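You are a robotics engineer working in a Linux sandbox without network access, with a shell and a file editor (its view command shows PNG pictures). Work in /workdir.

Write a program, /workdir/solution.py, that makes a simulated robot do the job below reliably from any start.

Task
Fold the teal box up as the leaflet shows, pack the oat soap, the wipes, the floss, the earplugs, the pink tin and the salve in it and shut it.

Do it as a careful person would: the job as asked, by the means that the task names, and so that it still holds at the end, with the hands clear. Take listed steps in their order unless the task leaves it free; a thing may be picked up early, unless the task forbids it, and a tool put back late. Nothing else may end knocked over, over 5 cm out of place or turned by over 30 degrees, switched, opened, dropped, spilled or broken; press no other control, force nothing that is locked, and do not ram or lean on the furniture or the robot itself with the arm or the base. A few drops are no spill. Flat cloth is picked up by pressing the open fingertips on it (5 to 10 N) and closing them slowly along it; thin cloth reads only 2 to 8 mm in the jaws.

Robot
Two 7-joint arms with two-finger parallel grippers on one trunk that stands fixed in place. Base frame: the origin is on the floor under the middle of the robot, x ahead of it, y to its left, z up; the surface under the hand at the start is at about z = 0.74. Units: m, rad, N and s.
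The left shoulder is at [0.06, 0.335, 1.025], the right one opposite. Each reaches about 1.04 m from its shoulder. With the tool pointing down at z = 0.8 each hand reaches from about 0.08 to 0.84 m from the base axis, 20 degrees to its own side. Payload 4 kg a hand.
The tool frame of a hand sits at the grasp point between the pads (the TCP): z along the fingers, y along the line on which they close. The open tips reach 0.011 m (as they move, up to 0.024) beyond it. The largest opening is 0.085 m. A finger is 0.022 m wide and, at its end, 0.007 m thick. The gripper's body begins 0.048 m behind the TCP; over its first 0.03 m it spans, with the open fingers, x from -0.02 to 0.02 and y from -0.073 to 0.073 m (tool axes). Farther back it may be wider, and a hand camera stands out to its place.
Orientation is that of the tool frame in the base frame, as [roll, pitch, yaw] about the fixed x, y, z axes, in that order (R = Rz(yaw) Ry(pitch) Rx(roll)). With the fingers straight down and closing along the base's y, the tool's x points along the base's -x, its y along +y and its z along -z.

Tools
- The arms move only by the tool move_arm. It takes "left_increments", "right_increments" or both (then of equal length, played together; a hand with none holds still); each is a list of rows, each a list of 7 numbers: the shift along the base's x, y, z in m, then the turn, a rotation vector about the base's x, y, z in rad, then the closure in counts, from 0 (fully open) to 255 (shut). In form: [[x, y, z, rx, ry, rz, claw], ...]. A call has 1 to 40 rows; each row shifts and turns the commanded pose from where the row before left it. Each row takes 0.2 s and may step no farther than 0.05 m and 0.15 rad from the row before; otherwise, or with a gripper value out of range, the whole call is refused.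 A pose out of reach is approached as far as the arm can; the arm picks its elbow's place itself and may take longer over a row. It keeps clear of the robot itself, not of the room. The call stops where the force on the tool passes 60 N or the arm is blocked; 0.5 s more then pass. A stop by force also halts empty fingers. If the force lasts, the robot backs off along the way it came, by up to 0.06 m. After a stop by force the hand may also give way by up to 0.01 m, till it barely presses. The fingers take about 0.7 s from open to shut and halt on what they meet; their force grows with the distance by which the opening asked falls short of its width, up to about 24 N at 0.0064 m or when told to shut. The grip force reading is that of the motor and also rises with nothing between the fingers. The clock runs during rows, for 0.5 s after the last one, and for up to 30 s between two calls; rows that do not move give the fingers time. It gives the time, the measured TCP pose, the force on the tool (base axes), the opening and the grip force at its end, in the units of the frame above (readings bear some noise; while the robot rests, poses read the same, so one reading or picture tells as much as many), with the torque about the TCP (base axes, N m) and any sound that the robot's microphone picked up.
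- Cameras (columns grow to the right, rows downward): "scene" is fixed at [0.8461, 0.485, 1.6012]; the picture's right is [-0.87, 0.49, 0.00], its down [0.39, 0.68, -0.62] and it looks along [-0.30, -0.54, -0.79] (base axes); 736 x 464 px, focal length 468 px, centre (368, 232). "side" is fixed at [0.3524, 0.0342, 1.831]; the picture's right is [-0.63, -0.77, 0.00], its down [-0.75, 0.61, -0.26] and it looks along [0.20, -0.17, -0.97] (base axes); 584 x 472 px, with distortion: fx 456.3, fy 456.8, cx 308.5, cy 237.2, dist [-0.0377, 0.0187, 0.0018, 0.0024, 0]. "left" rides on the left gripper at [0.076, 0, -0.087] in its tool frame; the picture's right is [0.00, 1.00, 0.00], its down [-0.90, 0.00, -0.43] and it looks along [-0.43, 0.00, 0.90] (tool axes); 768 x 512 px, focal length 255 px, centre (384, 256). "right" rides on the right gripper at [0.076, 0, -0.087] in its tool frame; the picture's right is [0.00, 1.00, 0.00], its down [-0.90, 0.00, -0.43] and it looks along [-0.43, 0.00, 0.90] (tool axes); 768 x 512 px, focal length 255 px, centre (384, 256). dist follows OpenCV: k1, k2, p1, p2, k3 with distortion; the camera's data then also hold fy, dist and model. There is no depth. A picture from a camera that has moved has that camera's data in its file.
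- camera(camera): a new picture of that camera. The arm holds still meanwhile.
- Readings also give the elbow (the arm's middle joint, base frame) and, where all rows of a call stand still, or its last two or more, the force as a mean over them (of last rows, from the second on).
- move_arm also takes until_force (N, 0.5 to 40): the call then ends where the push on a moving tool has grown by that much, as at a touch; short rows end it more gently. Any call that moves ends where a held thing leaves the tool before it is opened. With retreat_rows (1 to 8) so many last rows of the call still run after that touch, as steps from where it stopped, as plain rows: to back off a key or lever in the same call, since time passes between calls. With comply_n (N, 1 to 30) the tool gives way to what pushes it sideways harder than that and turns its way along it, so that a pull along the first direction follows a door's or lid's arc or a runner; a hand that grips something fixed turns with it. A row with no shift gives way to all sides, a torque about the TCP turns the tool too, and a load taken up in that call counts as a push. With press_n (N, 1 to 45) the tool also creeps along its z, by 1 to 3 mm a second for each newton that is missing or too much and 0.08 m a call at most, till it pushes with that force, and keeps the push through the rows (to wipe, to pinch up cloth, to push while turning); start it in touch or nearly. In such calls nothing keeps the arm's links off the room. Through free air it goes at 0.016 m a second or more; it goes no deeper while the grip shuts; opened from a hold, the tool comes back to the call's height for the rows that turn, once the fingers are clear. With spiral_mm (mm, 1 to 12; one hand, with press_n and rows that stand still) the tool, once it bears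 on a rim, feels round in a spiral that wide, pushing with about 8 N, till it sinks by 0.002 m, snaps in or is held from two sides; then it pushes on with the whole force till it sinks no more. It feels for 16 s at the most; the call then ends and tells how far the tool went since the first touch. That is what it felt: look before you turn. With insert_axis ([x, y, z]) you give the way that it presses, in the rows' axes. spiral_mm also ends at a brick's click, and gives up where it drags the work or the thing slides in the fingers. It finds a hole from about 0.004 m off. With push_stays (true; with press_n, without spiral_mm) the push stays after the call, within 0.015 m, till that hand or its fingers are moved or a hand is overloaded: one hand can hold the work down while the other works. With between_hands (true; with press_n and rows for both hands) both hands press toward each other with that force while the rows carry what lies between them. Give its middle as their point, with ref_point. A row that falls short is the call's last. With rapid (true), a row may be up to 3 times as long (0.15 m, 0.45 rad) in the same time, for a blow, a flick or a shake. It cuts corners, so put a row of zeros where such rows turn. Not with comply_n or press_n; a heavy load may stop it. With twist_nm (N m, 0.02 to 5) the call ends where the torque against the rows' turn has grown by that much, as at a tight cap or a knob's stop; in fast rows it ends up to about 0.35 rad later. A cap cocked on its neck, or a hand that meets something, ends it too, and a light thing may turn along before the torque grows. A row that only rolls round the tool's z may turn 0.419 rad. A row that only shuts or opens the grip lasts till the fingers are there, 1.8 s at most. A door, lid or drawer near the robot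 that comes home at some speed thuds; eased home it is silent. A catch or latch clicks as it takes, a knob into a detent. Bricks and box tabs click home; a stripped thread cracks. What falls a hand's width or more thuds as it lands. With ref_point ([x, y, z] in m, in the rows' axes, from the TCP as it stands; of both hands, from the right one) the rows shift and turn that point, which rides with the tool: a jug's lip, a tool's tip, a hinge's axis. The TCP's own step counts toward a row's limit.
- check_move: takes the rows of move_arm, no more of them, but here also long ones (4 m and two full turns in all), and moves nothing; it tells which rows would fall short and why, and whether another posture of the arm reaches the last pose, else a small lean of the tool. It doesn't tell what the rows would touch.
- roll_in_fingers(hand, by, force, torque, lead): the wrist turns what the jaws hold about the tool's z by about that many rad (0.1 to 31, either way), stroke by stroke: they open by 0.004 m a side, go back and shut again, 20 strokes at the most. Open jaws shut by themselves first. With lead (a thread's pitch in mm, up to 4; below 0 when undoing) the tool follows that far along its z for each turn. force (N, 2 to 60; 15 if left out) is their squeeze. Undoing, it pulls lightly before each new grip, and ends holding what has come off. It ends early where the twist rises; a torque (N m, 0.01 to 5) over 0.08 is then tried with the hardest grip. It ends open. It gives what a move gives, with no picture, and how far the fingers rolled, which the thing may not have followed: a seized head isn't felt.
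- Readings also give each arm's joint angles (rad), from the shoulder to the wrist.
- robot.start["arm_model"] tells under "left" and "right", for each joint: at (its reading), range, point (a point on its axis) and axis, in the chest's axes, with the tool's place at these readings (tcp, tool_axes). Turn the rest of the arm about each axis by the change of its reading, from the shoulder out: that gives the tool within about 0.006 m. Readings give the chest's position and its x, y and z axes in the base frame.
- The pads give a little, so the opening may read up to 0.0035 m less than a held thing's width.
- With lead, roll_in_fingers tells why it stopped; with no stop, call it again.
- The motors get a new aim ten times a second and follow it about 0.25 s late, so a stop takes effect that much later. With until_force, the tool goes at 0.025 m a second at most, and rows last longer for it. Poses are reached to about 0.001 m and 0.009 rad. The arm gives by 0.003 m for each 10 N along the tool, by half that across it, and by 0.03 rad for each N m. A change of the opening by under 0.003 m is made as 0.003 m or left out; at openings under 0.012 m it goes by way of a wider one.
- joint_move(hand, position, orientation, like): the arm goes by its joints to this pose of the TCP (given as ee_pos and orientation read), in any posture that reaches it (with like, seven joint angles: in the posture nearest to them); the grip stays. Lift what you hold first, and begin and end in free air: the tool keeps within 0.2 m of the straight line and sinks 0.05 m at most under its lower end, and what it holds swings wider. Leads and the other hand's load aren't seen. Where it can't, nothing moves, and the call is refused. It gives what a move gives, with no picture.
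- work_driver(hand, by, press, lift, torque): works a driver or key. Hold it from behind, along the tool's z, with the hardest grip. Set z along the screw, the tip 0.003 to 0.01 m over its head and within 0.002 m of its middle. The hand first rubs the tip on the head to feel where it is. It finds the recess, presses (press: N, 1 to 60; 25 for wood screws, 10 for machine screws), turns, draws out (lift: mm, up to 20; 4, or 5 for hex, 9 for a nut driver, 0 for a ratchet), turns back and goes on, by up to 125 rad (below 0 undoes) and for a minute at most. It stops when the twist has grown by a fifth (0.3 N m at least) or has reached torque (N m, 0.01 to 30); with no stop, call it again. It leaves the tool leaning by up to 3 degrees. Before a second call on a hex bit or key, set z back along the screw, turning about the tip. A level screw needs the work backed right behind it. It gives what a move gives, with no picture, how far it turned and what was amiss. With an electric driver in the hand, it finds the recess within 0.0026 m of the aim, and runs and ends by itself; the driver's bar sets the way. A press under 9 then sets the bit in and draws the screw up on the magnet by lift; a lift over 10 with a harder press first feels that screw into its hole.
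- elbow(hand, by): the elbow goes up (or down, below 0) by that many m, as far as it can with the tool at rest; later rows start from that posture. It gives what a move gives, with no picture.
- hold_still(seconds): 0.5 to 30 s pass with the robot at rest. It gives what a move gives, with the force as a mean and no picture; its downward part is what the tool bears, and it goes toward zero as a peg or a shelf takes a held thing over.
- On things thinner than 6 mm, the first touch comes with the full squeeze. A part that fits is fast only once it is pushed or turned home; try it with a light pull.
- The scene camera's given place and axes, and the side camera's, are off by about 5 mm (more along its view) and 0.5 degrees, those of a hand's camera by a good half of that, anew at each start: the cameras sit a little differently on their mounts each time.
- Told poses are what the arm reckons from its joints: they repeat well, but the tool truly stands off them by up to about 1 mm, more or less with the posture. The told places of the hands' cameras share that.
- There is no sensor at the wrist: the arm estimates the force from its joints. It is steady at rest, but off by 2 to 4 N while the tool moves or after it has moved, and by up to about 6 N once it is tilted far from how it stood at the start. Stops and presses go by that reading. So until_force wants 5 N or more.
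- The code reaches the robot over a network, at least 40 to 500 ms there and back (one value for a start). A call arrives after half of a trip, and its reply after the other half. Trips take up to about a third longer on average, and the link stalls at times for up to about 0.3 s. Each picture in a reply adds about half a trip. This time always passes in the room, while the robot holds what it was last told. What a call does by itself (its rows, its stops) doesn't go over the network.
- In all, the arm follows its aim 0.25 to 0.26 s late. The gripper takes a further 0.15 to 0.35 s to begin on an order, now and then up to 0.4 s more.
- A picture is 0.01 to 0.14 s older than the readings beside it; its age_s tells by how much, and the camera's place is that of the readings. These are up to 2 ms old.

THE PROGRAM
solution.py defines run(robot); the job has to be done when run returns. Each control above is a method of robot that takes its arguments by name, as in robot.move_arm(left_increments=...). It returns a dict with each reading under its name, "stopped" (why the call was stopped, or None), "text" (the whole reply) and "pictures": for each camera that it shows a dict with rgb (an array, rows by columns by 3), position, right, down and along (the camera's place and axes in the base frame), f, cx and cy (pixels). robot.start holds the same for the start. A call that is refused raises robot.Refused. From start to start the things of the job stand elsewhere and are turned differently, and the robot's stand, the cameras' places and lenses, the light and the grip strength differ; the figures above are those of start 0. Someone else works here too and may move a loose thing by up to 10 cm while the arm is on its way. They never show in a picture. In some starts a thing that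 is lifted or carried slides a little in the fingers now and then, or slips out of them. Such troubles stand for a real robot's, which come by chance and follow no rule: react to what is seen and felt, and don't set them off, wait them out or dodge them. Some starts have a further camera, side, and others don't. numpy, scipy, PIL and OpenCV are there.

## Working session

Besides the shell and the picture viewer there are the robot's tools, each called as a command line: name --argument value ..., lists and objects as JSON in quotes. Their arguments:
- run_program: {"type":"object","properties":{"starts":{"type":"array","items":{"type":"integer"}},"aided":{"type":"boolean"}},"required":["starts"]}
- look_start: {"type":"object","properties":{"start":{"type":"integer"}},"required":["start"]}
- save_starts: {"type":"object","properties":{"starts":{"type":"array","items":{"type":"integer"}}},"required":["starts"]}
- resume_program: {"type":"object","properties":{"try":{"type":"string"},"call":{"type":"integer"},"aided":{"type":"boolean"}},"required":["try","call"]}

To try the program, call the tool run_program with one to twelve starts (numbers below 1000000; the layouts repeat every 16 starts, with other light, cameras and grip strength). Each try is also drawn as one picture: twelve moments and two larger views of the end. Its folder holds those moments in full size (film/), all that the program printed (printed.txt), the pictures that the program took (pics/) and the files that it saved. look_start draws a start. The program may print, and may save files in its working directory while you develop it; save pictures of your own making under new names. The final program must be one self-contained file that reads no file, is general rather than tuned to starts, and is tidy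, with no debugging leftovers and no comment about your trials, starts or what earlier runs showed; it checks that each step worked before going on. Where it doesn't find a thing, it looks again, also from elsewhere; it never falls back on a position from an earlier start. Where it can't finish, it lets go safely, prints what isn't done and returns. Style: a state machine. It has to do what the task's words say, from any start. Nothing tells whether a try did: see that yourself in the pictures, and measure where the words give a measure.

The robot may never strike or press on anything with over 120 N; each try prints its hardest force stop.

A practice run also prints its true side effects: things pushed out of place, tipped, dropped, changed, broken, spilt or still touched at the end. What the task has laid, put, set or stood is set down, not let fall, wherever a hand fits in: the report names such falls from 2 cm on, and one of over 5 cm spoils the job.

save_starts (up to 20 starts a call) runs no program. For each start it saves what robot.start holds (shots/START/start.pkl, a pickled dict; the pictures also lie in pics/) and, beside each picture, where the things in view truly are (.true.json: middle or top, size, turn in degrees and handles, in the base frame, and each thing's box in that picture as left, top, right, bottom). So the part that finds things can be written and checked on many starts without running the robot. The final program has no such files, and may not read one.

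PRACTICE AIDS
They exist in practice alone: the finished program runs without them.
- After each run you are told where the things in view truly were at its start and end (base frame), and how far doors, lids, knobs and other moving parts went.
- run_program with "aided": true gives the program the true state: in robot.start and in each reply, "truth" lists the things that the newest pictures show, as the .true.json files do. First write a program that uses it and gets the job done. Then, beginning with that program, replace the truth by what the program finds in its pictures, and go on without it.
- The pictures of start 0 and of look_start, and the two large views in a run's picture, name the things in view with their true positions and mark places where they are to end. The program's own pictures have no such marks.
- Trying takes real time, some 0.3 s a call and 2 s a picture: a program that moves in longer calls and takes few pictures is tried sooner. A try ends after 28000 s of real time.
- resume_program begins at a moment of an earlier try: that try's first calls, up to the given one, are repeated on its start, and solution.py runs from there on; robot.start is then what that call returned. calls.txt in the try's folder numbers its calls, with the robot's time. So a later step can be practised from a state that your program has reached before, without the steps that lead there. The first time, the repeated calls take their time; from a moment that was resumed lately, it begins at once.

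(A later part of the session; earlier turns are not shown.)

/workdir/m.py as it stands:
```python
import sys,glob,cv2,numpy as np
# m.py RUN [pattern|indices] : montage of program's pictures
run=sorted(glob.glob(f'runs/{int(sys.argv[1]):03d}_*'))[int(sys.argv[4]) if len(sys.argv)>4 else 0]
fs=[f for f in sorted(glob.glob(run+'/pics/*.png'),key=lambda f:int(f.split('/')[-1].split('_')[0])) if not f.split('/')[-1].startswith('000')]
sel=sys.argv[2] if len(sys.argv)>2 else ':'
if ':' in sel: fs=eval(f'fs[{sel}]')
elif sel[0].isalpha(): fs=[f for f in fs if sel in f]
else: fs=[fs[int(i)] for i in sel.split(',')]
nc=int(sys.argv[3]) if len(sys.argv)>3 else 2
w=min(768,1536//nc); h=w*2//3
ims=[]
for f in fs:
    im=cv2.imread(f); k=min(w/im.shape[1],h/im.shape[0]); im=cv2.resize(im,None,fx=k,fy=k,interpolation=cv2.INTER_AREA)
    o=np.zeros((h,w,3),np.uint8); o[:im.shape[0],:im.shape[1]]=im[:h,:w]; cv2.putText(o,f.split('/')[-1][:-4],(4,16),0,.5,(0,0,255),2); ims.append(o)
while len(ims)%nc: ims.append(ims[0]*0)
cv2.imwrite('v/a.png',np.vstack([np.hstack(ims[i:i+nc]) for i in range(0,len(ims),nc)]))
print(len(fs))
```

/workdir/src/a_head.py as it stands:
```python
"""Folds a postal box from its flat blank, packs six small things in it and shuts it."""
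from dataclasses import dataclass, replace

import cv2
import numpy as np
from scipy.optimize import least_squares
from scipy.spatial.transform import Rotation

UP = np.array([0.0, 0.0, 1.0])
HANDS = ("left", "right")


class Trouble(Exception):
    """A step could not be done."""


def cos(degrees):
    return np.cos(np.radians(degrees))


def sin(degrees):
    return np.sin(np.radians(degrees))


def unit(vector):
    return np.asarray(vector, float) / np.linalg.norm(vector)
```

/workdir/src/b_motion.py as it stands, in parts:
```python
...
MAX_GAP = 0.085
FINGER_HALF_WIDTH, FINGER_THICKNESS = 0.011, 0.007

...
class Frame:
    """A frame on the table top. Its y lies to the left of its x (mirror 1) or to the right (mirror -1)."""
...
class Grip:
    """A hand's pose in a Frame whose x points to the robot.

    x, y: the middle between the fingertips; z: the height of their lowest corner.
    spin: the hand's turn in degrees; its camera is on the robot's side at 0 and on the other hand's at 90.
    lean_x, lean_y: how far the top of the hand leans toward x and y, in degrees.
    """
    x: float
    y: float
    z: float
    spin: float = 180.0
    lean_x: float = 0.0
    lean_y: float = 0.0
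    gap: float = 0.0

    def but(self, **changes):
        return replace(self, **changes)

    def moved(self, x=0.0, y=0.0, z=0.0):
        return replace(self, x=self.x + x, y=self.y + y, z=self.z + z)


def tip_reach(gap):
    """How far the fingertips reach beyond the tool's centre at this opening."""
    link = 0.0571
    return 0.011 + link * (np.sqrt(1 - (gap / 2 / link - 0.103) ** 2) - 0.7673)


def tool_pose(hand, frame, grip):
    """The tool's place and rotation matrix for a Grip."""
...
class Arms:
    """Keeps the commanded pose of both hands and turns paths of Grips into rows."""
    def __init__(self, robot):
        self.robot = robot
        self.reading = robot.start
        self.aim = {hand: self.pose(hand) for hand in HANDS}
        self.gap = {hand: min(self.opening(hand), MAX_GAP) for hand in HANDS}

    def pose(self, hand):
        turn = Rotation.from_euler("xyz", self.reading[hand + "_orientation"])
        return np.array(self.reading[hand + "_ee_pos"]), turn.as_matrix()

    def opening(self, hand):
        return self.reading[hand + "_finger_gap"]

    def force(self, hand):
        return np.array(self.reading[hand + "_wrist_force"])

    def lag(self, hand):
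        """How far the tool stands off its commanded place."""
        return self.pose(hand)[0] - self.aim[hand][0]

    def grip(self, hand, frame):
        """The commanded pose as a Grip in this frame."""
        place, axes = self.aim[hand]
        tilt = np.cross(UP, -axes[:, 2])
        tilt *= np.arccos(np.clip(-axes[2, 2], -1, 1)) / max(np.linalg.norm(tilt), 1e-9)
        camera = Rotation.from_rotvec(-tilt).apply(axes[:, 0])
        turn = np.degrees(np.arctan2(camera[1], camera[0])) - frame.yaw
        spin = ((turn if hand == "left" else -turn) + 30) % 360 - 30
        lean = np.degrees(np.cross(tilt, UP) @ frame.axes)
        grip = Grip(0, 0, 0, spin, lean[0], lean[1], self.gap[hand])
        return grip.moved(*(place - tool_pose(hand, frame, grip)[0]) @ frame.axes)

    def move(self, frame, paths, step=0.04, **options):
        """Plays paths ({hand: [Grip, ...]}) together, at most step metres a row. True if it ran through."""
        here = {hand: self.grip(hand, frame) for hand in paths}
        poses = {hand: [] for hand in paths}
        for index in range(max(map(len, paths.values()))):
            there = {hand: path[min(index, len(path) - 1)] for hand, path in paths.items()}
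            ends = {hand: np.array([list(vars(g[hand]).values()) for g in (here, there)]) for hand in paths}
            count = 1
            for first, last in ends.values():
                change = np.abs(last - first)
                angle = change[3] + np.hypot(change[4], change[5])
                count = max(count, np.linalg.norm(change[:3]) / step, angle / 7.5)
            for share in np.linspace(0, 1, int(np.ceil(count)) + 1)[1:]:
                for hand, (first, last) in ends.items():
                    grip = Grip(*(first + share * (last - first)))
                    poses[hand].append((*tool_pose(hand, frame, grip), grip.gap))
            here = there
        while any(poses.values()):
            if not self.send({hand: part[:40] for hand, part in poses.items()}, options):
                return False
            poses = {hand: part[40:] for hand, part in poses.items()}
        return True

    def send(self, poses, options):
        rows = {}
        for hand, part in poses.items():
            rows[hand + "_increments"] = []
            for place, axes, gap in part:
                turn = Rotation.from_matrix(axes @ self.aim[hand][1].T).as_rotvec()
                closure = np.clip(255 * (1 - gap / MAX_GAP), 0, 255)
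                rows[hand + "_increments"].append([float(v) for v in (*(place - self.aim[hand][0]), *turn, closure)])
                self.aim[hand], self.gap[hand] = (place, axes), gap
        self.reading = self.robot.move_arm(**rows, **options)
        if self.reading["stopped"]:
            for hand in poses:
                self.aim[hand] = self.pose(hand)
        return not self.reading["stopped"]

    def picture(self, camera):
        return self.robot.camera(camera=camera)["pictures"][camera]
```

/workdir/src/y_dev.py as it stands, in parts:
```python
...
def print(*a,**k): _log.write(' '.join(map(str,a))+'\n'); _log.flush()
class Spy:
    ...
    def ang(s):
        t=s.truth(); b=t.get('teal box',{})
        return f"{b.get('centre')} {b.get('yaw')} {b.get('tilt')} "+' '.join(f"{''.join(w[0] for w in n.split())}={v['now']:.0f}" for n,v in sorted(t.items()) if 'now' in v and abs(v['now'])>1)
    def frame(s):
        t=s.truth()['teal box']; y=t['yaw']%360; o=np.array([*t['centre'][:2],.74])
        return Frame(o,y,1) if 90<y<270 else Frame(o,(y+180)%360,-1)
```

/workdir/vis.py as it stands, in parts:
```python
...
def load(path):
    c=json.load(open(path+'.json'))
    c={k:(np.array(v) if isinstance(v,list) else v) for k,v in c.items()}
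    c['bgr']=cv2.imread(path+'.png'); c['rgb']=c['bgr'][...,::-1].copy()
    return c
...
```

```bash
cd /workdir; cat runs/008*/log.txt; cat > fitc.py <<'E'
import pickle,numpy as np,glob
from scipy.spatial.transform import Rotation as Ro
from scipy.optimize import nnls
np.set_printoptions(precision=3,suppress=True,linewidth=200)
data,M=pickle.load(open(glob.glob('runs/008*/data.pkl')[0],'rb'))
def fk(m,q):
    R=np.eye(3);t=np.zeros(3);ax=[];pt=[]
    for a,p,d in zip(m['axis'],m['point'],np.array(q)-m['at']):
        a=R@a;p=R@p+t;ax.append(a);pt.append(p)
        Q=Ro.from_rotvec(a/np.linalg.norm(a)*d).as_matrix();R=Q@R;t=Q@(t-p)+p
    tcp=R@m['tcp']+t
    return tcp,np.array([np.r_[np.cross(a,tcp-p),a] for a,p in zip(ax,pt)]).T
X=[];Y=[]
for h,i,q,lag,F,T,pose,aim in data:
    tcp,J=fk(M[h],q); W=np.r_[F,T]; z=pose[1][:,2]
    rot=Ro.from_matrix(pose[1]@aim[1].T).as_rotvec()
    if i in (1,4): print(h,i,lag*1e3,F,T,rot)
    X.append(np.c_[np.array([J[:3,k]*(J[:,k]@W) for k in range(7)]).T,z*(z@F),F-z*(z@F)]);Y.append(lag)
X=np.vstack(X);Y=np.concatenate(Y)
for G in (np.eye(9),np.array([[1,1,1,1,0,0,0,0,0],[0,0,0,0,1,1,1,0,0],[0,0,0,0,0,0,0,1,0],[0,0,0,0,0,0,0,0,1]]).T,np.array([[1,1,1,1,0,0,0,0,0],[0,0,0,0,1,1,1,0,0]]).T):
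    c,r=nnls(X@G,Y);print(c*1e3,np.std(X@G@c-Y)*1e3)
E
python3 fitc.py
```

```text
Traceback (most recent call last):
  File "/workdir/fitc.py", line 5, in <module>
    data,M=pickle.load(open(glob.glob('runs/008*/data.pkl')[0],'rb'))
                            ~~~~~~~~~~~~~~~~~~~~~~~~~~~~~~~^^^
IndexError: list index out of range
```

run_program --starts '[13]' --aided true

```text
start 13: the program ran to its end; ended at 100 s after 63 calls; force stops 0; side effects: none; picture: runs/009_start13/film.png
truly, at the start (base frame, m): teal box middle [0.581, 0.1, 0.741], turned -177.0 degrees; oat soap middle [0.484, 0.487, 0.75], turned 178.0 degrees; teal box inside top [0.581, 0.098, 0.743], turned -177.0 degrees; wipes middle [0.79, 0.367, 0.749], turned -132.0 degrees; floss middle [0.663, 0.41, 0.748], turned 49.0 degrees; earplugs middle [0.589, -0.312, 0.75], turned 154.0 degrees; pink tin middle [0.458, -0.235, 0.749], turned -106.0 degrees; salve middle [0.703, -0.246, 0.749], turned -96.0 degrees; teal box right lid wing middle [0.486, -0.111, 0.741], turned to 0.0 degrees (shut 90.0, open 0.0); teal box lid middle [0.593, -0.101, 0.741], turned to 0.0 degrees (shut 90.0, open 0.0); teal box lid flap middle [0.599, -0.195, 0.741], turned to 0.0 degrees (shut 90.0, open 0.0); teal box right back ear middle [0.469, -0.01, 0.741], turned to 0.0 degrees (shut 90.0, open 0.0); teal box back wall middle [0.587, -0.003, 0.741], turned to -0.0 degrees (shut 90.0, open 0.0); teal box left lid wing middle [0.7, -0.098, 0.741], turned to 0.0 degrees (shut 90.0, open 0.0); teal box inner wall middle [0.571, 0.262, 0.741], turned to -0.0 degrees (shut 90.0, open 0.0); teal box wall top middle [0.573, 0.233, 0.741], turned to -0.0 degrees (shut 90.0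, open 0.0)
truly, at the end (base frame, m): teal box middle [0.581, 0.1, 0.741], turned -177.0 degrees; oat soap middle [0.484, 0.487, 0.75], turned 178.0 degrees; teal box inside top [0.581, 0.098, 0.743], turned -177.0 degrees; wipes middle [0.79, 0.367, 0.749], turned -132.0 degrees; floss middle [0.663, 0.41, 0.748], turned 49.0 degrees; earplugs middle [0.589, -0.312, 0.75], turned 154.0 degrees; pink tin middle [0.458, -0.235, 0.749], turned -106.0 degrees; salve middle [0.703, -0.246, 0.749], turned -96.0 degrees; teal box lid flap middle [0.599, -0.195, 0.741], turned to 0.0 degrees (shut 90.0, open 0.0); teal box inner wall middle [0.571, 0.262, 0.741], turned to -0.0 degrees (shut 90.0, open 0.0); teal box wall top middle [0.573, 0.233, 0.741], turned to -0.0 degrees (shut 90.0, open 0.0); teal box front wall middle [0.575, 0.203, 0.741], turned to -0.0 degrees (shut 90.0, open 0.0); teal box right front ear middle [0.457, 0.195, 0.741], turned to -0.0 degrees (shut 90.0, open 0.0); teal box right lid wing middle [0.486, -0.111, 0.741], turned to 0.0 degrees (shut 90.0, open 0.0); teal box lid middle [0.593, -0.101, 0.741], turned to 0.0 degrees (shut 90.0, open 0.0); teal box left front ear middle [0.693, 0.209, 0.741], turned to -0.0 degrees (shut 90.0, open 0.0)
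truly, parts that move: teal box right lid wing turns from 90 (shut) to 0 (open) degrees: 0 at the start, 0 to 0 on the way, 0 at the end; teal box lid turns from 90 (shut) to 0 (open) degrees: 0 at the start, 0 to 0 on the way, 0 at the end; teal box lid flap turns from 90 (shut) to 0 (open) degrees: 0 at the start, 0 to 0 on the way, 0 at the end; teal box right back ear turns from 90 (shut) to 0 (open) degrees: 0 at the start, 0 to 0 on the way, 0 at the end; teal box back wall turns from 90 (shut) to 0 (open) degrees: -0 at the start, -0 to -0 on the way, -0 at the end; teal box left lid wing turns from 90 (shut) to 0 (open) degrees: 0 at the start, 0 to 0 on the way, 0 at the end; teal box inner wall turns from 90 (shut) to 0 (open) degrees: -0 at the start, -0 to -0 on the way, -0 at the end; teal box wall top turns from 90 (shut) to 0 (open) degrees: -0 at the start, -0 to -0 on the way, -0 at the end
```

```bash
cd /workdir; cat runs/009*/log.txt; sed -i 's/008/009/' fitc.py; python3 fitc.py
```

```text
/workdir/runs/009_start13 True True
left 1 [ 0.411 -0.08   0.017] [-1.7  0.6 -0.2] [-0.1  -0.18 -0.03] [-0.001  0.002 -0.003]
left 1 [ 0.111 -0.38   6.017] [-4.1 -0.2 14.9] [ 0.08 -0.07  0.06] [ 0.002  0.    -0.001]
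left 1 [ 0.111 -0.38  15.917] [-9.8 -0.1 36. ] [0.07 0.07 0.07] [ 0.004 -0.002 -0.001]
left 1 [ 5.005 -0.118 16.017] [-2.7  0.4 33.4] [0.09 0.19 0.05] [ 0.002 -0.007 -0.002]
left 1 [-4.782 -0.642 15.917] [-17.   -1.1  38.9] [ 0.12 -0.03  0.01] [ 0.003  0.004 -0.001]
left 1 [-0.15   4.413 15.917] [-9.7  5.6 35.9] [ 0.24  0.05 -0.09] [ 0.009 -0.002 -0.001]
left 1 [ 0.373 -5.273 15.917] [-9.6 -7.1 35.3] [-0.04  0.11  0.16] [-0.003 -0.002 -0.005]
left 1 [ 0.111 -0.38  15.917] [-9.7 -0.5 36.2] [0.1  0.1  0.03] [ 0.002 -0.002 -0.005]
left 1 [ 0.211 -0.38   6.017] [-4.3 -0.4 15.1] [ 0.11 -0.06  0.02] [ 0.002  0.    -0.005]
left 1 [ 0.311  0.42  -0.583] [-0.7  0.2 -0.5] [-0.14  0.01 -0.07] [ 0.001  0.    -0.002]
right 4 [-0.789  0.137  0.23 ] [ 0.  -0.1 -0.7] [-0.02  0.   -0.05] [-0.     0.002  0.002]
right 4 [-0.189  0.237  4.83 ] [-1.1 -1.1  4.9] [-0.08  0.02  0.05] [ 0.    -0.003  0.002]
right 4 [-0.189  0.237 14.73 ] [-7.4 -4.4 16.7] [-0.04  0.2   0.06] [ 0.005 -0.005  0.004]
right 4 [ 4.605  0.399 14.73 ] [ 2.1 -1.6 14.4] [0.09 0.1  0.07] [ 0.008 -0.014  0.002]
right 4 [-1.282  1.275 14.63 ] [-9.4 -5.5 18.1] [0.1  0.24 0.19] [0.007 0.    0.008]
right 4 [ 3.15  6.33 14.63] [ 3.4  3.3 14.3] [ 0.14  0.17 -0.01] [ 0.015 -0.013  0.004]
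right 4 [ 3.773 -3.456 14.63 ] [-2.3 -7.7 17.5] [-0.09  0.22  0.07] [ 0.003 -0.009 -0.001]
right 4 [ 3.511  1.437 14.63 ] [-0.8 -2.4 15.9] [0.05 0.21 0.01] [ 0.008 -0.01   0.001]
right 4 [2.311 1.037 4.73 ] [ 2.8 -0.2  5.3] [-0.01 -0.01 -0.01] [ 0.003 -0.007 -0.   ]
right 4 [-0.489  0.437  0.43 ] [ 0.7 -1.  -0.4] [ 0.05  0.08 -0.03] [-0.001 -0.001  0.002]
[    0.69      0.993     1.507     1.072     1.449     1.714 10668.564     0.284     0.145] 0.8204441222466852
[1.016 0.988 0.281 0.228] 0.8508245740203613
[1.562 3.297] 2.870514270607897
```

```bash
cd /workdir
python3 - <<'E'
s=open('src/b_motion.py').read()
s=s.replace('''    lean_x, lean_y: how far the top of the hand leans toward x and y, in degrees.
''','''    lean_x, lean_y: how far the top of the hand leans toward x and y, in degrees.
    push_x, push_y, push_z: the force that the fingers are to exert there.
''')
s=s.replace('''    gap: float = 0.0

    def but''','''    gap: float = 0.0
    push_x: float = 0.0
    push_y: float = 0.0
    push_z: float = 0.0

    @property
    def push(self):
        return np.array([self.push_x, self.push_y, self.push_z])

    def pushing(self, x=0.0, y=0.0, z=0.0):
        return replace(self, push_x=x, push_y=y, push_z=z)

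    def but''')
s=s.replace('''        self.gap = {hand: min(self.opening(hand), MAX_GAP) for hand in HANDS}
''','''        self.gap = {hand: min(self.opening(hand), MAX_GAP) for hand in HANDS}
        self.push = {hand: np.zeros(3) for hand in HANDS}
        self.sag = {hand: np.zeros(3) for hand in HANDS}
        self.model = robot.start["arm_model"]
''')
s=s.replace('''        """How far the tool stands off its commanded place."""
        return self.pose(hand)[0] - self.aim[hand][0]
''','''        """How far the tool stands off the place where it is meant to be."""
        return self.pose(hand)[0] - self.aim[hand][0] + self.sag[hand]

    def compliance(self, hand):
        """The matrix by which the tool gives way to a force, in the arm's present posture."""
        model = self.model[hand]
        turn, shift, joints = np.eye(3), np.zeros(3), []
        for axis, point, angle in zip(model["axis"], model["point"],
                                      np.subtract(self.reading[hand + "_joint angles"], model["at"])):
            axis, point = turn @ unit(axis), turn @ point + shift
            joints.append((axis, point))
            step = Rotation.from_rotvec(axis * angle).as_matrix()
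            turn, shift = step @ turn, step @ (shift - point) + point
        levers = np.array([np.cross(axis, turn @ model["tcp"] + shift - point) for axis, point in joints])
        along = self.pose(hand)[1][:, 2]
        return 1e-3 * levers.T @ levers + 2e-4 * np.eye(3) + 0.8e-4 * np.outer(along, along)
''')
s=s.replace('''        grip = Grip(0, 0, 0, spin, lean[0], lean[1], self.gap[hand])
        return grip.moved(*(place - tool_pose(hand, frame, grip)[0]) @ frame.axes)''','''        grip = Grip(0, 0, 0, spin, lean[0], lean[1], self.gap[hand], *self.push[hand] @ frame.axes)
        return grip.moved(*(place - self.sag[hand] - tool_pose(hand, frame, grip)[0]) @ frame.axes)''')
s=s.replace('''        poses = {hand: [] for hand in paths}
''','''        give = {hand: self.compliance(hand) for hand in paths}
        poses = {hand: [] for hand in paths}
''')
s=s.replace('''count = max(count, np.linalg.norm(change[:3]) / step, angle / 7.5)''','''count = max(count, np.linalg.norm(change[:3]) / step + np.linalg.norm(change[7:]) / 15, angle / 7.5)''')
s=s.replace('''                    poses[hand].append((*tool_pose(hand, frame, grip), grip.gap))''','''                    push = frame.axes @ grip.push
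                    poses[hand].append((*tool_pose(hand, frame, grip), grip.gap, push, give[hand] @ push))''')
s=s.replace('''            for place, axes, gap in part:
''','''            for place, axes, gap, push, sag in part:
                place = place + sag
''')
s=s.replace('''                self.aim[hand], self.gap[hand] = (place, axes), gap
''','''                self.aim[hand], self.gap[hand], self.push[hand], self.sag[hand] = (place, axes), gap, push, sag
''')
s=s.replace('''                self.aim[hand] = self.pose(hand)
''','''                self.aim[hand], self.push[hand], self.sag[hand] = self.pose(hand), np.zeros(3), np.zeros(3)
''')
open('src/b_motion.py','w').write(s)
E
cat > e2.py <<'E'
def run(robot):
    robot=Spy(robot); A=Arms(robot); B=robot.frame(); F,L='left','right'
    def log(m,h): print(m,robot.n,A.reading['clock'],'err',(A.lag(h)@B.axes*1000).round(1),'F',(A.force(h)@B.axes).round(1),robot.ang())
    def go(h,*g,**k): A.move(B,{h:list(g)},**k)
    A.move(B,{F:[Grip(0.05,-.27,.2)],L:[Grip(0.05,.40,.2)]})
    hold=Grip(0,.02,.003,180,0,30)
    A.move(B,{F:[Grip(0.16,-.02,.1,270,0,-12)],L:[hold.but(z=.02)]})
    go(L,hold.but(z=.004),hold.pushing(z=-33)); log('hold',L)
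    A.picture('scene')
    for sx,spin,lead in ((1,270,.007),(-1,180,.011)):
        def at(u,z): return Grip(sx*(.0914+u+lead),-.02,z,spin,0,-12)
        def arc(a,n,t): return at(.0532*cos(a),.0532*sin(a)).pushing(sx*(-n*cos(a)-t*sin(a)),0,-n*sin(a)+t*cos(a))
        go(F,at(.065,.09),at(.062,.01),at(.060,0).pushing(z=-2)); log('down',F)
        go(F,at(.0532,0).pushing(z=-2),arc(0,13,-2),step=.008); log('in',F)
        for aa in ((5,10),(15,20),(27,35,42,50,58)):
            go(F,*[arc(a,13,3) for a in aa]); log(f'arc{aa[-1]}',F)
        go(F,at(.035,.055),at(.07,.05),at(.065,.008)); log('free',F)
        go(F,*[at(.0532*cos(a)+.0015*sin(a),.0532*sin(a)-.012) for a in (25,35,45,55,65,75,90)]); log('90',F)
        go(F,*[at(.041*cos(a)+.0015*sin(a),.041*sin(a)+.0015-.0015*cos(a)) for a in (100,115,130,145,160)]); log('160',F)
        for a in (170,180,188):
            go(F,at(.041*cos(a)+.0015*sin(a),.041*sin(a)+.0015-.0015*cos(a))); log(f'{a}',F)
        A.picture(L)
        go(F,*[at(.045*cos(a)+.0015*sin(a),.045*sin(a)+.0015-.0015*cos(a)) for a in (170,150,130,110,90,70)],at(.03,.09)); log('off',F)
    A.picture('scene'); A.picture(F)
    log('end',L)
E
cat src/a_head.py src/b_motion.py src/y_dev.py e2.py > solution.py
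```

```text
(no output)
```

run_program --starts '[13]' --aided true

```text
start 13: the program ran to its end; ended at 57 s after 32 calls; force stops 0; side effects: order box is still touched; picture: runs/010_start13/film.png
truly, at the start (base frame, m): teal box middle [0.581, 0.1, 0.741], turned -177.0 degrees; oat soap middle [0.484, 0.487, 0.75], turned 178.0 degrees; teal box inside top [0.581, 0.098, 0.743], turned -177.0 degrees; wipes middle [0.79, 0.367, 0.749], turned -132.0 degrees; floss middle [0.663, 0.41, 0.748], turned 49.0 degrees; earplugs middle [0.589, -0.312, 0.75], turned 154.0 degrees; pink tin middle [0.458, -0.235, 0.749], turned -106.0 degrees; salve middle [0.703, -0.246, 0.749], turned -96.0 degrees; teal box right lid wing middle [0.486, -0.111, 0.741], turned to 0.0 degrees (shut 90.0, open 0.0); teal box lid middle [0.593, -0.101, 0.741], turned to 0.0 degrees (shut 90.0, open 0.0); teal box lid flap middle [0.599, -0.195, 0.741], turned to 0.0 degrees (shut 90.0, open 0.0); teal box right back ear middle [0.469, -0.01, 0.741], turned to 0.0 degrees (shut 90.0, open 0.0); teal box back wall middle [0.587, -0.003, 0.741], turned to -0.0 degrees (shut 90.0, open 0.0); teal box left lid wing middle [0.7, -0.098, 0.741], turned to 0.0 degrees (shut 90.0, open 0.0); teal box inner wall middle [0.571, 0.262, 0.741], turned to -0.0 degrees (shut 90.0, open 0.0); teal box wall top middle [0.573, 0.233, 0.741], turned to -0.0 degrees (shut 90.0, open 0.0)
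truly, at the end (base frame, m): teal box middle [0.58, 0.1, 0.741], turned -176.0 degrees; oat soap middle [0.484, 0.487, 0.75], turned 178.0 degrees; teal box inside top [0.58, 0.098, 0.743], turned -176.0 degrees; wipes middle [0.79, 0.367, 0.749], turned -132.0 degrees; floss middle [0.663, 0.41, 0.748], turned 49.0 degrees; earplugs middle [0.589, -0.312, 0.75], turned 154.0 degrees; pink tin middle [0.458, -0.235, 0.749], turned -106.0 degrees; salve middle [0.703, -0.246, 0.749], turned -96.0 degrees; teal box back wall middle [0.587, -0.003, 0.741], turned to 0.2 degrees (shut 90.0, open 0.0); teal box left side middle [0.672, 0.106, 0.768], turned to 88.4 degrees (shut 90.0, open 0.0); teal box left front ear middle [0.684, 0.203, 0.768], turned to -38.6 degrees (shut 90.0, open 0.0); teal box right side middle [0.462, 0.092, 0.744], turned to 4.6 degrees (shut 90.0, open 0.0); teal box left back ear middle [0.696, 0.011, 0.767], turned to -38.6 degrees (shut 90.0, open 0.0); teal box front wall middle [0.573, 0.203, 0.742], turned to 0.0 degrees (shut 90.0, open 0.0); teal box right back ear middle [0.469, -0.01, 0.744], turned to 0.1 degrees (shut 90.0, open 0.0); teal box wall top middle [0.571, 0.232, 0.742], turned to -0.0 degrees (shut 90.0, open 0.0)
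truly, parts that move: teal box right lid wing turns from 90 (shut) to 0 (open) degrees: 0 at the start, 0 to 0 on the way, 0 at the end; teal box lid turns from 90 (shut) to 0 (open) degrees: 0 at the start, 0 to 0 on the way, 0 at the end; teal box lid flap turns from 90 (shut) to 0 (open) degrees: 0 at the start, 0 to 0 on the way, 0 at the end; teal box right back ear turns from 90 (shut) to 0 (open) degrees: 0 at the start, 0 to 0.1 on the way, 0.1 at the end; teal box back wall turns from 90 (shut) to 0 (open) degrees: -0 at the start, -0 to 0.2 on the way, 0.2 at the end; teal box left lid wing turns from 90 (shut) to 0 (open) degrees: 0 at the start, 0 to 0 on the way, 0 at the end; teal box inner wall turns from 90 (shut) to 0 (open) degrees: -0 at the start, -0 to -0 on the way, -0 at the end; teal box wall top turns from 90 (shut) to 0 (open) degrees: -0 at the start, -0 to -0 on the way, -0 at the end
```

```bash
cd /workdir; cat runs/010*/log.txt; python3 m.py 10 1:5
```

```text
hold 3 11.1 err [ 1.8 -0.3 -3.2] F [ 1.3 -0.1 28.4] [0.581, 0.1, 0.741] -177.0 0 
  >> camera taken
down 5 13.6 err [ 0.2  0.2 -0. ] F [1.5 0.3 3.2] [0.581, 0.1, 0.741] -177.0 0 
in 6 14.9 err [-2.6 -0.7  0.2] F [12.1 -0.4  1.6] [0.581, 0.1, 0.741] -177.0 0 
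arc10 7 16.2 err [-2.8 -0.9  0.1] F [11.5 -0.2 -3.1] [0.582, 0.1, 0.741] -177.0 0 rs=10
arc20 8 17.5 err [-2.9 -0.7 -1.5] F [11.  -0.4 -3.5] [0.582, 0.1, 0.741] -177.0 0 rs=18
arc58 9 19.4 err [-5.7 -1.2 -3.2] F [ 2.7  0.6 -1.2] [0.582, 0.1, 0.741] -177.0 0 rs=4
free 10 21.2 err [-0.1  0.1 -0.4] F [1.3 0.8 0.8] [0.582, 0.1, 0.741] -177.0 0 rs=5
90 11 23.5 err [-0.5 -0.6 -0.4] F [2.2 1.3 1. ] [0.582, 0.1, 0.741] -177.0 0 rs=5
160 12 25.4 err [-0.4  0.1 -0.3] F [ 3.  -0.1  0.2] [0.582, 0.1, 0.741] -177.0 0 rs=5
170 13 26.6 err [-0.5 -0.9  0.1] F [1.  0.6 1.5] [0.582, 0.1, 0.741] -177.0 0 rs=5
180 14 27.7 err [-0.4  0.1  0.6] F [ 0.8 -0.1  1.5] [0.582, 0.1, 0.741] -177.0 0 rs=5
188 15 28.8 err [-0.6  0.6  5.3] F [ 2.8 -1.3  9.8] [0.582, 0.1, 0.741] -177.0 0 rs=5
  >> camera taken
off 17 32.6 err [-0.8 -0.3 -0.3] F [ 1.  -0.4 -1.9] [0.582, 0.1, 0.741] -177.0 0 rs=5
down 18 36.9 err [-0.3 -0.4 -0.7] F [ 2.3 -0.6  2.1] [0.582, 0.1, 0.741] -177.0 0 rs=5
in 19 38.2 err [ 0.2 -0.1 -0.4] F [-9.6 -0.1  2.3] [0.582, 0.1, 0.741] -177.0 0 rs=5
arc10 20 39.5 err [ 1.  -0.5 -1.9] F [-6.6 -1.2 -1.6] [0.581, 0.1, 0.741] -176.0 0 ls=8 rs=5
arc20 21 40.8 err [ 0.8 -0.8 -3.5] F [-8.7 -0.  -1.3] [0.58, 0.1, 0.741] -176.0 0 ls=17 rs=5
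arc58 22 42.7 err [-0.  -0.8 -1.7] F [-8.3  0.8  6.5] [0.58, 0.1, 0.741] -176.0 0 ls=56 rs=5
free 23 44.6 err [-0.1 -0.5 -0.1] F [1.  0.8 1.7] [0.58, 0.1, 0.741] -176.0 0 ls=25 rs=5
90 24 46.9 err [-1.3 -0.2  1.5] F [-2.3  1.9 -1. ] [0.58, 0.1, 0.741] -176.0 0 ls=87 rs=5
160 25 48.8 err [-5.4 -0.1 10.4] F [-2.2  1.6 12.9] [0.58, 0.1, 0.741] -176.0 0 lbe=-9 lfe=-9 ls=140 rs=5
170 26 49.9 err [-5.1  0.1 14.2] F [-0.2 -0.1 17.8] [0.58, 0.1, 0.741] -176.0 0 lbe=-23 lfe=-23 ls=146 rs=5
180 27 51.0 err [-5.   0.2 17.4] F [ 1.4 -0.1 22.8] [0.58, 0.1, 0.741] -176.0 0 lbe=-41 lfe=-41 ls=151 rs=5
188 28 52.1 err [-2.7  0.5 16.5] F [ 6.4 -2.6 24.4] [0.58, 0.1, 0.741] -176.0 0 lbe=-77 lfe=-77 ls=161 rs=5
  >> camera taken
off 30 55.2 err [-0.4  0.3 -0. ] F [ 2.6  0.7 -1.3] [0.58, 0.1, 0.741] -176.0 0 lbe=-39 lfe=-39 ls=88 rs=5
  >> camera taken
  >> camera taken
end 32 55.2 err [ 2.9 -0.2 -3.4] F [ 2.2  1.  28.4] [0.58, 0.1, 0.741] -176.0 0 lbe=-39 lfe=-39 ls=88 rs=5
4
```

```bash
cd /workdir
python3 - <<'E'
s=open('src/b_motion.py').read()
s=s.replace("FINGER_HALF_WIDTH, FINGER_THICKNESS = 0.011, 0.007","FINGER_HALF_WIDTH, FINGER_THICKNESS = 0.011, 0.004")
open('src/b_motion.py','w').write(s)
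E
cat > src/y_dev.py <<'E'

import pickle,glob,os,copy
np.set_printoptions(precision=4,suppress=True,linewidth=200)
_log=open('log.txt','w')
def print(*a,**k): _log.write(' '.join(map(str,a))+'\n'); _log.flush()
class Spy:
    """dev wrapper: logs, and saves the program's state after each call so that a try can be resumed"""
    def __init__(s,robot):
        s.robot=robot; s.start=robot.start; s.Refused=robot.Refused; s.last=robot.start; s.n=0; s.keep=lambda:None; s.saved=None
        s.f=open('states.pkl','wb')
        if s.start['clock']>0:
            key=s.key(s.start)
            for f in sorted(glob.glob('/workdir/runs/*/states.pkl'),key=os.path.getmtime,reverse=True):
                with open(f,'rb') as h:
                    try:
                        while s.saved is None:
                            k,n,st=pickle.load(h)
                            if k==key: s.saved=pickle.loads(st); s.n=n
                    except (EOFError,pickle.UnpicklingError): pass
                if s.saved: break
            s.start['arm_model']=s.saved['model']
    def key(s,r): return (r['clock'],tuple(r['left_ee_pos']),tuple(r['right_ee_pos']))
    def save(s):
        if 'clock' in s.last: pickle.dump((s.key(s.last),s.n,pickle.dumps(s.keep())),s.f); s.f.flush()
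    def __getattr__(s,k):
        f=getattr(s.robot,k)
        def g(**kw):
            s.save()
            r=f(**kw); s.n+=1
            if k!='check_move': s.last=r
            for l in r['text'].split('\n'):
                if l and not l.startswith(('left_','right_','chest','clock','left joints','right joints','taken')): print('  >>',s.n,k,l)
            if r.get('stopped'): print('  STOP',r['stopped'])
            return r
        return g
    def truth(s): return {t['name'].replace('teal box ',''):t for t in s.last.get('truth',[])}
    def ang(s):
        t=s.truth(); b=t.get('teal box',{})
        return f"{b.get('centre')} {b.get('yaw')} {b.get('tilt')} "+' '.join(f"{''.join(w[0] for w in n.split())}={v['now']:.0f}" for n,v in sorted(t.items()) if 'now' in v and abs(v['now'])>1)
    def frame(s):
        t=s.truth()['teal box']; y=t['yaw']%360; o=np.array([*t['centre'][:2],.74])
        return Frame(o,y,1) if 90<y<270 else Frame(o,(y+180)%360,-1)
def setup(robot):
    robot=Spy(robot); A=Arms(robot)
    if robot.saved:
        for k in ('aim','gap','push','sag'): setattr(A,k,robot.saved[k])
    robot.keep=lambda:{k:getattr(A,k) for k in ('aim','gap','push','sag','model')}
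    return robot,A
E
cat > e4.py <<'E'
def run(robot):
    robot,A=setup(robot); B=robot.frame(); F,L='left','right'
    def log(m,h): print(m,robot.n,A.reading['clock'],'err',(A.lag(h)@B.axes*1000).round(1),'F',(A.force(h)@B.axes).round(1),robot.ang())
    def go(h,*g,**k): A.move(B,{h:list(g)},**k)
    def hold(h,g):
        go(h,g.but(z=.09),g.but(z=.006),g,g.pushing(z=-38)); log('hold',h)
    def leave(h,g):
        c=A.grip(h,B).pushing(); go(h,c,c.but(z=.1),g)
    A.move(B,{F:[Grip(0.0,-.2,.2)],L:[Grip(0.0,.25,.2)]})
    hF=Grip(0,-.02,.003,180,0,-30)
    hold(F,hF)
    A.picture('scene')
    for sx in (1,-1):
        def at(u,z): return Grip(sx*(.0914+u+.011),.01,z,180,0,12)
        def arc(a,n,t): return at(.0532*cos(a),.0532*sin(a)).pushing(sx*(-n*cos(a)-t*sin(a)),0,-n*sin(a)+t*cos(a))
        go(L,at(.065,.09),at(.062,.01),at(.060,0).pushing(z=-2))
        A.move(B,{L:[at(.0532,0).pushing(z=-2),arc(0,14,-2)]+[arc(a,14,3) for a in (5,10,15,20,27,35,42,50,58,65)],F:[hF.pushing(z=-38),hF.pushing(sx*7,0,-38)]}); log('arc',L)
        A.move(B,{L:[at(.025,.06),at(.07,.055),at(.065,.008)],F:[hF.pushing(z=-38)]}); log('free',L)
        go(L,*[at(.0532*cos(a)+.0015*sin(a),.0532*sin(a)-.012) for a in (28,35,45,55,65,75,90)],*[at(.041*cos(a)+.0015*sin(a),.041*sin(a)+.0015-.0015*cos(a)) for a in (100,115,130,140,148)]); log('148',L)
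        go(L,*[at(.045*cos(a)+.0015*sin(a),.045*sin(a)+.0015-.0015*cos(a)) for a in (130,110,90,70)],at(.035,.035),at(.035,.09)); log('off',L)
    def ear(h,sx,sy):
        def at(al,rho=.04,out=.122):
            a=.0914-rho*sin(al)+.003
            return Grip(sx*(a+out)/2,sy*(.0734+rho*cos(al)),.026,270,0,sy*12,gap=out-a)
        g=Grip(sx*.124,sy*.116,.026,270,0,sy*12)
        go(h,g.but(z=.09),g,g.but(x=sx*.11)); log('ear0',h)
        go(h,*[at(a) for a in (10,25,40,55,70,85)],step=.01); log('ear85',h)
        go(h,*[at(a) for a in (100,115,130)],step=.01); log('ear130',h)
        g=Grip(sx*.089,sy*.040,.026,270,0,sy*12,gap=.004)
        go(h,g,g,g,step=.008); log(f'pinch {A.opening(h)}',h)
        go(h,g.but(gap=.03,x=sx*.085),g.but(gap=.05,x=sx*.088),g.but(gap=.05,z=.09)); log('eardone',h)
    ear(L,-1,1); A.picture('scene'); ear(L,1,1); A.picture('scene')
    hL=Grip(0,.035,.003,270,0,10)
    leave(F,Grip(0,-.15,.12,270,0,-12))
    hold(L,hL)
    A.picture('scene')
    ear(F,-1,-1); ear(F,1,-1); A.picture(F); A.picture('scene')
    robot.save()
E
cat src/a_head.py src/b_motion.py src/y_dev.py e4.py > solution.py
```

```text
(no output)
```

run_program --starts '[13]' --aided true

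```text
start 13: the program ran to its end; ended at 96 s after 40 calls; force stops 0; side effects: none; picture: runs/011_start13/film.png
truly, at the start (base frame, m): teal box middle [0.581, 0.1, 0.741], turned -177.0 degrees; oat soap middle [0.484, 0.487, 0.75], turned 178.0 degrees; teal box inside top [0.581, 0.098, 0.743], turned -177.0 degrees; wipes middle [0.79, 0.367, 0.749], turned -132.0 degrees; floss middle [0.663, 0.41, 0.748], turned 49.0 degrees; earplugs middle [0.589, -0.312, 0.75], turned 154.0 degrees; pink tin middle [0.458, -0.235, 0.749], turned -106.0 degrees; salve middle [0.703, -0.246, 0.749], turned -96.0 degrees; teal box right lid wing middle [0.486, -0.111, 0.741], turned to 0.0 degrees (shut 90.0, open 0.0); teal box lid middle [0.593, -0.101, 0.741], turned to 0.0 degrees (shut 90.0, open 0.0); teal box lid flap middle [0.599, -0.195, 0.741], turned to 0.0 degrees (shut 90.0, open 0.0); teal box right back ear middle [0.469, -0.01, 0.741], turned to 0.0 degrees (shut 90.0, open 0.0); teal box back wall middle [0.587, -0.003, 0.741], turned to -0.0 degrees (shut 90.0, open 0.0); teal box left lid wing middle [0.7, -0.098, 0.741], turned to 0.0 degrees (shut 90.0, open 0.0); teal box inner wall middle [0.571, 0.262, 0.741], turned to -0.0 degrees (shut 90.0, open 0.0); teal box wall top middle [0.573, 0.233, 0.741], turned to -0.0 degrees (shut 90.0, open 0.0)
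truly, at the end (base frame, m): teal box middle [0.637, 0.075, 0.741], turned 173.0 degrees; oat soap middle [0.484, 0.487, 0.75], turned 178.0 degrees; teal box inside top [0.637, 0.074, 0.743], turned 173.0 degrees; wipes middle [0.79, 0.367, 0.749], turned -132.0 degrees; floss middle [0.663, 0.41, 0.748], turned 49.0 degrees; earplugs middle [0.589, -0.312, 0.75], turned 154.0 degrees; pink tin middle [0.458, -0.235, 0.749], turned -106.0 degrees; salve middle [0.703, -0.246, 0.749], turned -96.0 degrees; teal box right side middle [0.537, 0.088, 0.767], turned to 70.9 degrees (shut 90.0, open 0.0); teal box right front ear middle [0.551, 0.19, 0.767], turned to 1.4 degrees (shut 90.0, open 0.0); teal box right back ear middle [0.524, -0.014, 0.766], turned to -0.5 degrees (shut 90.0, open 0.0); teal box front wall middle [0.65, 0.178, 0.742], turned to 0.0 degrees (shut 90.0, open 0.0); teal box back wall middle [0.624, -0.027, 0.741], turned to 0.0 degrees (shut 90.0, open 0.0); teal box wall top middle [0.654, 0.207, 0.742], turned to 0.0 degrees (shut 90.0, open 0.0); teal box right lid wing middle [0.504, -0.114, 0.742], turned to 0.0 degrees (shut 90.0, open 0.0); teal box inner wall middle [0.658, 0.237, 0.742], turned to -0.0 degrees (shut 90.0, open 0.0)
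truly, parts that move: teal box right lid wing turns from 90 (shut) to 0 (open) degrees: 0 at the start, 0 to 0 on the way, 0 at the end; teal box lid turns from 90 (shut) to 0 (open) degrees: 0 at the start, 0 to 0 on the way, 0 at the end; teal box lid flap turns from 90 (shut) to 0 (open) degrees: 0 at the start, 0 to 0 on the way, 0 at the end; teal box right back ear turns from 90 (shut) to 0 (open) degrees: 0 at the start, -6.6 to 0 on the way, -0.5 at the end; teal box back wall turns from 90 (shut) to 0 (open) degrees: -0 at the start, -0 to 0.1 on the way, 0 at the end; teal box left lid wing turns from 90 (shut) to 0 (open) degrees: 0 at the start, 0 to 0 on the way, 0 at the end; teal box inner wall turns from 90 (shut) to 0 (open) degrees: -0 at the start, -0 to -0 on the way, -0 at the end; teal box wall top turns from 90 (shut) to 0 (open) degrees: -0 at the start, -0 to -0 on the way, 0 at the end
```

```bash
cd /workdir; cat runs/011*/log.txt; python3 m.py 11 2:
```

```text
hold 2 9.2 err [ 0.9  0.3 -2. ] F [ 6.6 -1.2 34.6] [0.581, 0.1, 0.741] -177.0 0 
arc 5 16.4 err [ 0.5  1.3 -0.7] F [11.1  2.4 12.3] [0.581, 0.1, 0.741] -177.0 0 rs=64
free 6 18.5 err [ 0.8  0.8 -0.8] F [-0.3  1.   0.3] [0.581, 0.1, 0.741] -177.0 0 rs=29
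148 7 21.8 err [ 3.3 -0.1  4.2] F [6.7 1.8 6.8] [0.581, 0.1, 0.741] -177.0 0 rbe=-7 rfe=-7 rs=139
off 8 24.9 err [ 0.5 -0.1 -1.1] F [ 0.8  0.7 -0.5] [0.581, 0.1, 0.741] -177.0 0 rs=71
  >> 9 move_arm right hand out of reach, approached as far as the arm can: row 7 (row 7: joint 4 at its end (1 is at the shoulder); short by 0.024 m and 0.0 rad)
arc 10 31.1 err [63.7 -0.9 78.4] F [ 0.1  0.8 -1.1] [0.581, 0.1, 0.741] -177.0 0 rs=71
  >> 11 move_arm right hand out of reach, approached as far as the arm can: row 4 (row 4: joint 4 at its end (1 is at the shoulder); short by 0.024 m and 0.0 rad)
free 11 33.0 err [ 75.1   1.  139.1] F [ 0.1  1.7 -0.2] [0.581, 0.1, 0.741] -177.0 0 rs=71
148 12 36.5 err [ 75.1   0.7 139.7] F [0.2 0.7 0. ] [0.581, 0.1, 0.741] -177.0 0 rs=71
off 13 39.0 err [ 75.    1.  139.3] F [ 0.4  1.1 -0.5] [0.581, 0.1, 0.741] -177.0 0 rs=71
ear0 14 43.2 err [ 75.6   0.8 140.1] F [-0.3  0.5  0.3] [0.581, 0.1, 0.741] -177.0 0 rs=71
ear85 15 46.0 err [ 74.7   1.1 140. ] F [ 0.7  0.3 -0.6] [0.581, 0.1, 0.741] -177.0 0 rs=71
ear130 16 48.0 err [ 75.1   1.2 139.7] F [ 1.   0.3 -0.7] [0.581, 0.1, 0.741] -177.0 0 rs=71
pinch 0.0048 17 50.2 err [ 74.8   1.1 139.7] F [ 0.3  0.4 -0.2] [0.581, 0.1, 0.741] -177.0 0 rs=71
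eardone 18 52.4 err [ 74.9   1.3 139.3] F [ 1.2  0.7 -0.3] [0.581, 0.1, 0.741] -177.0 0 rs=71
ear0 20 55.7 err [ 75.3   1.5 138.9] F [ 0.6  1.1 -0.1] [0.581, 0.1, 0.741] -177.0 0 rs=71
ear85 21 58.5 err [ 75.2   1.  139. ] F [-0.5  1.6 -0.2] [0.581, 0.1, 0.741] -177.0 0 rs=71
ear130 22 60.4 err [ 75.3   1.4 138.8] F [-1.1  2.4 -0.9] [0.581, 0.1, 0.741] -177.0 0 rs=71
pinch 0.0032 23 62.1 err [ 74.6   1.3 139.4] F [-0.5 -0.1  0.1] [0.581, 0.1, 0.741] -177.0 0 rs=71
eardone 24 63.8 err [ 74.8   0.7 139.9] F [-0.6  0.7 -1. ] [0.581, 0.1, 0.741] -177.0 0 rs=71
hold 27 72.4 err [ 78.8   4.3 114.1] F [-0.4  0.6 -0.3] [0.581, 0.1, 0.741] -177.0 0 rs=71
ear0 29 75.2 err [0.3 0.2 0.2] F [ 0.6 -0.1 -1.9] [0.581, 0.1, 0.741] -177.0 0 rs=71
ear85 30 78.0 err [ 0.4  0.1 -0.3] F [ 2.5 -0.1 -0.4] [0.581, 0.1, 0.741] -177.0 0 rs=71
ear130 31 79.9 err [ 0.4 -0.   0.1] F [ 2.2 -0.6 -0.1] [0.581, 0.1, 0.741] -177.0 0 rs=71
pinch 0.0041 32 81.6 err [ 0.7  0.3 -0.3] F [2.  0.5 0.8] [0.581, 0.1, 0.741] -177.0 0 rs=71
eardone 33 83.3 err [0.7 0.2 0.2] F [ 2.1  1.4 -2.2] [0.581, 0.1, 0.741] -177.0 0 rs=71
ear0 34 86.0 err [ 0.3 -0.1 -1. ] F [ 1.6 -0.1 -0.3] [0.589, 0.098, 0.742] -178.0 0 rfe=2 rs=71
ear85 35 88.9 err [ 0.3  0.2 -0.1] F [ 2.3 -1.3  1. ] [0.634, 0.081, 0.742] 172.0 0 rfe=2 rs=71
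ear130 36 90.8 err [-0.1  0.7  0.1] F [ 0.8  1.3 -0.3] [0.637, 0.075, 0.741] 173.0 0 rfe=1 rs=71
pinch 0.0044 37 92.5 err [ 0.2 -0.1 -0.3] F [ 1.   0.  -0.7] [0.637, 0.075, 0.741] 173.0 0 rfe=1 rs=71
eardone 38 94.2 err [ 0.6 -0.1 -0. ] F [ 3.2  1.  -2.9] [0.637, 0.075, 0.741] 173.0 0 rfe=1 rs=71
4
```

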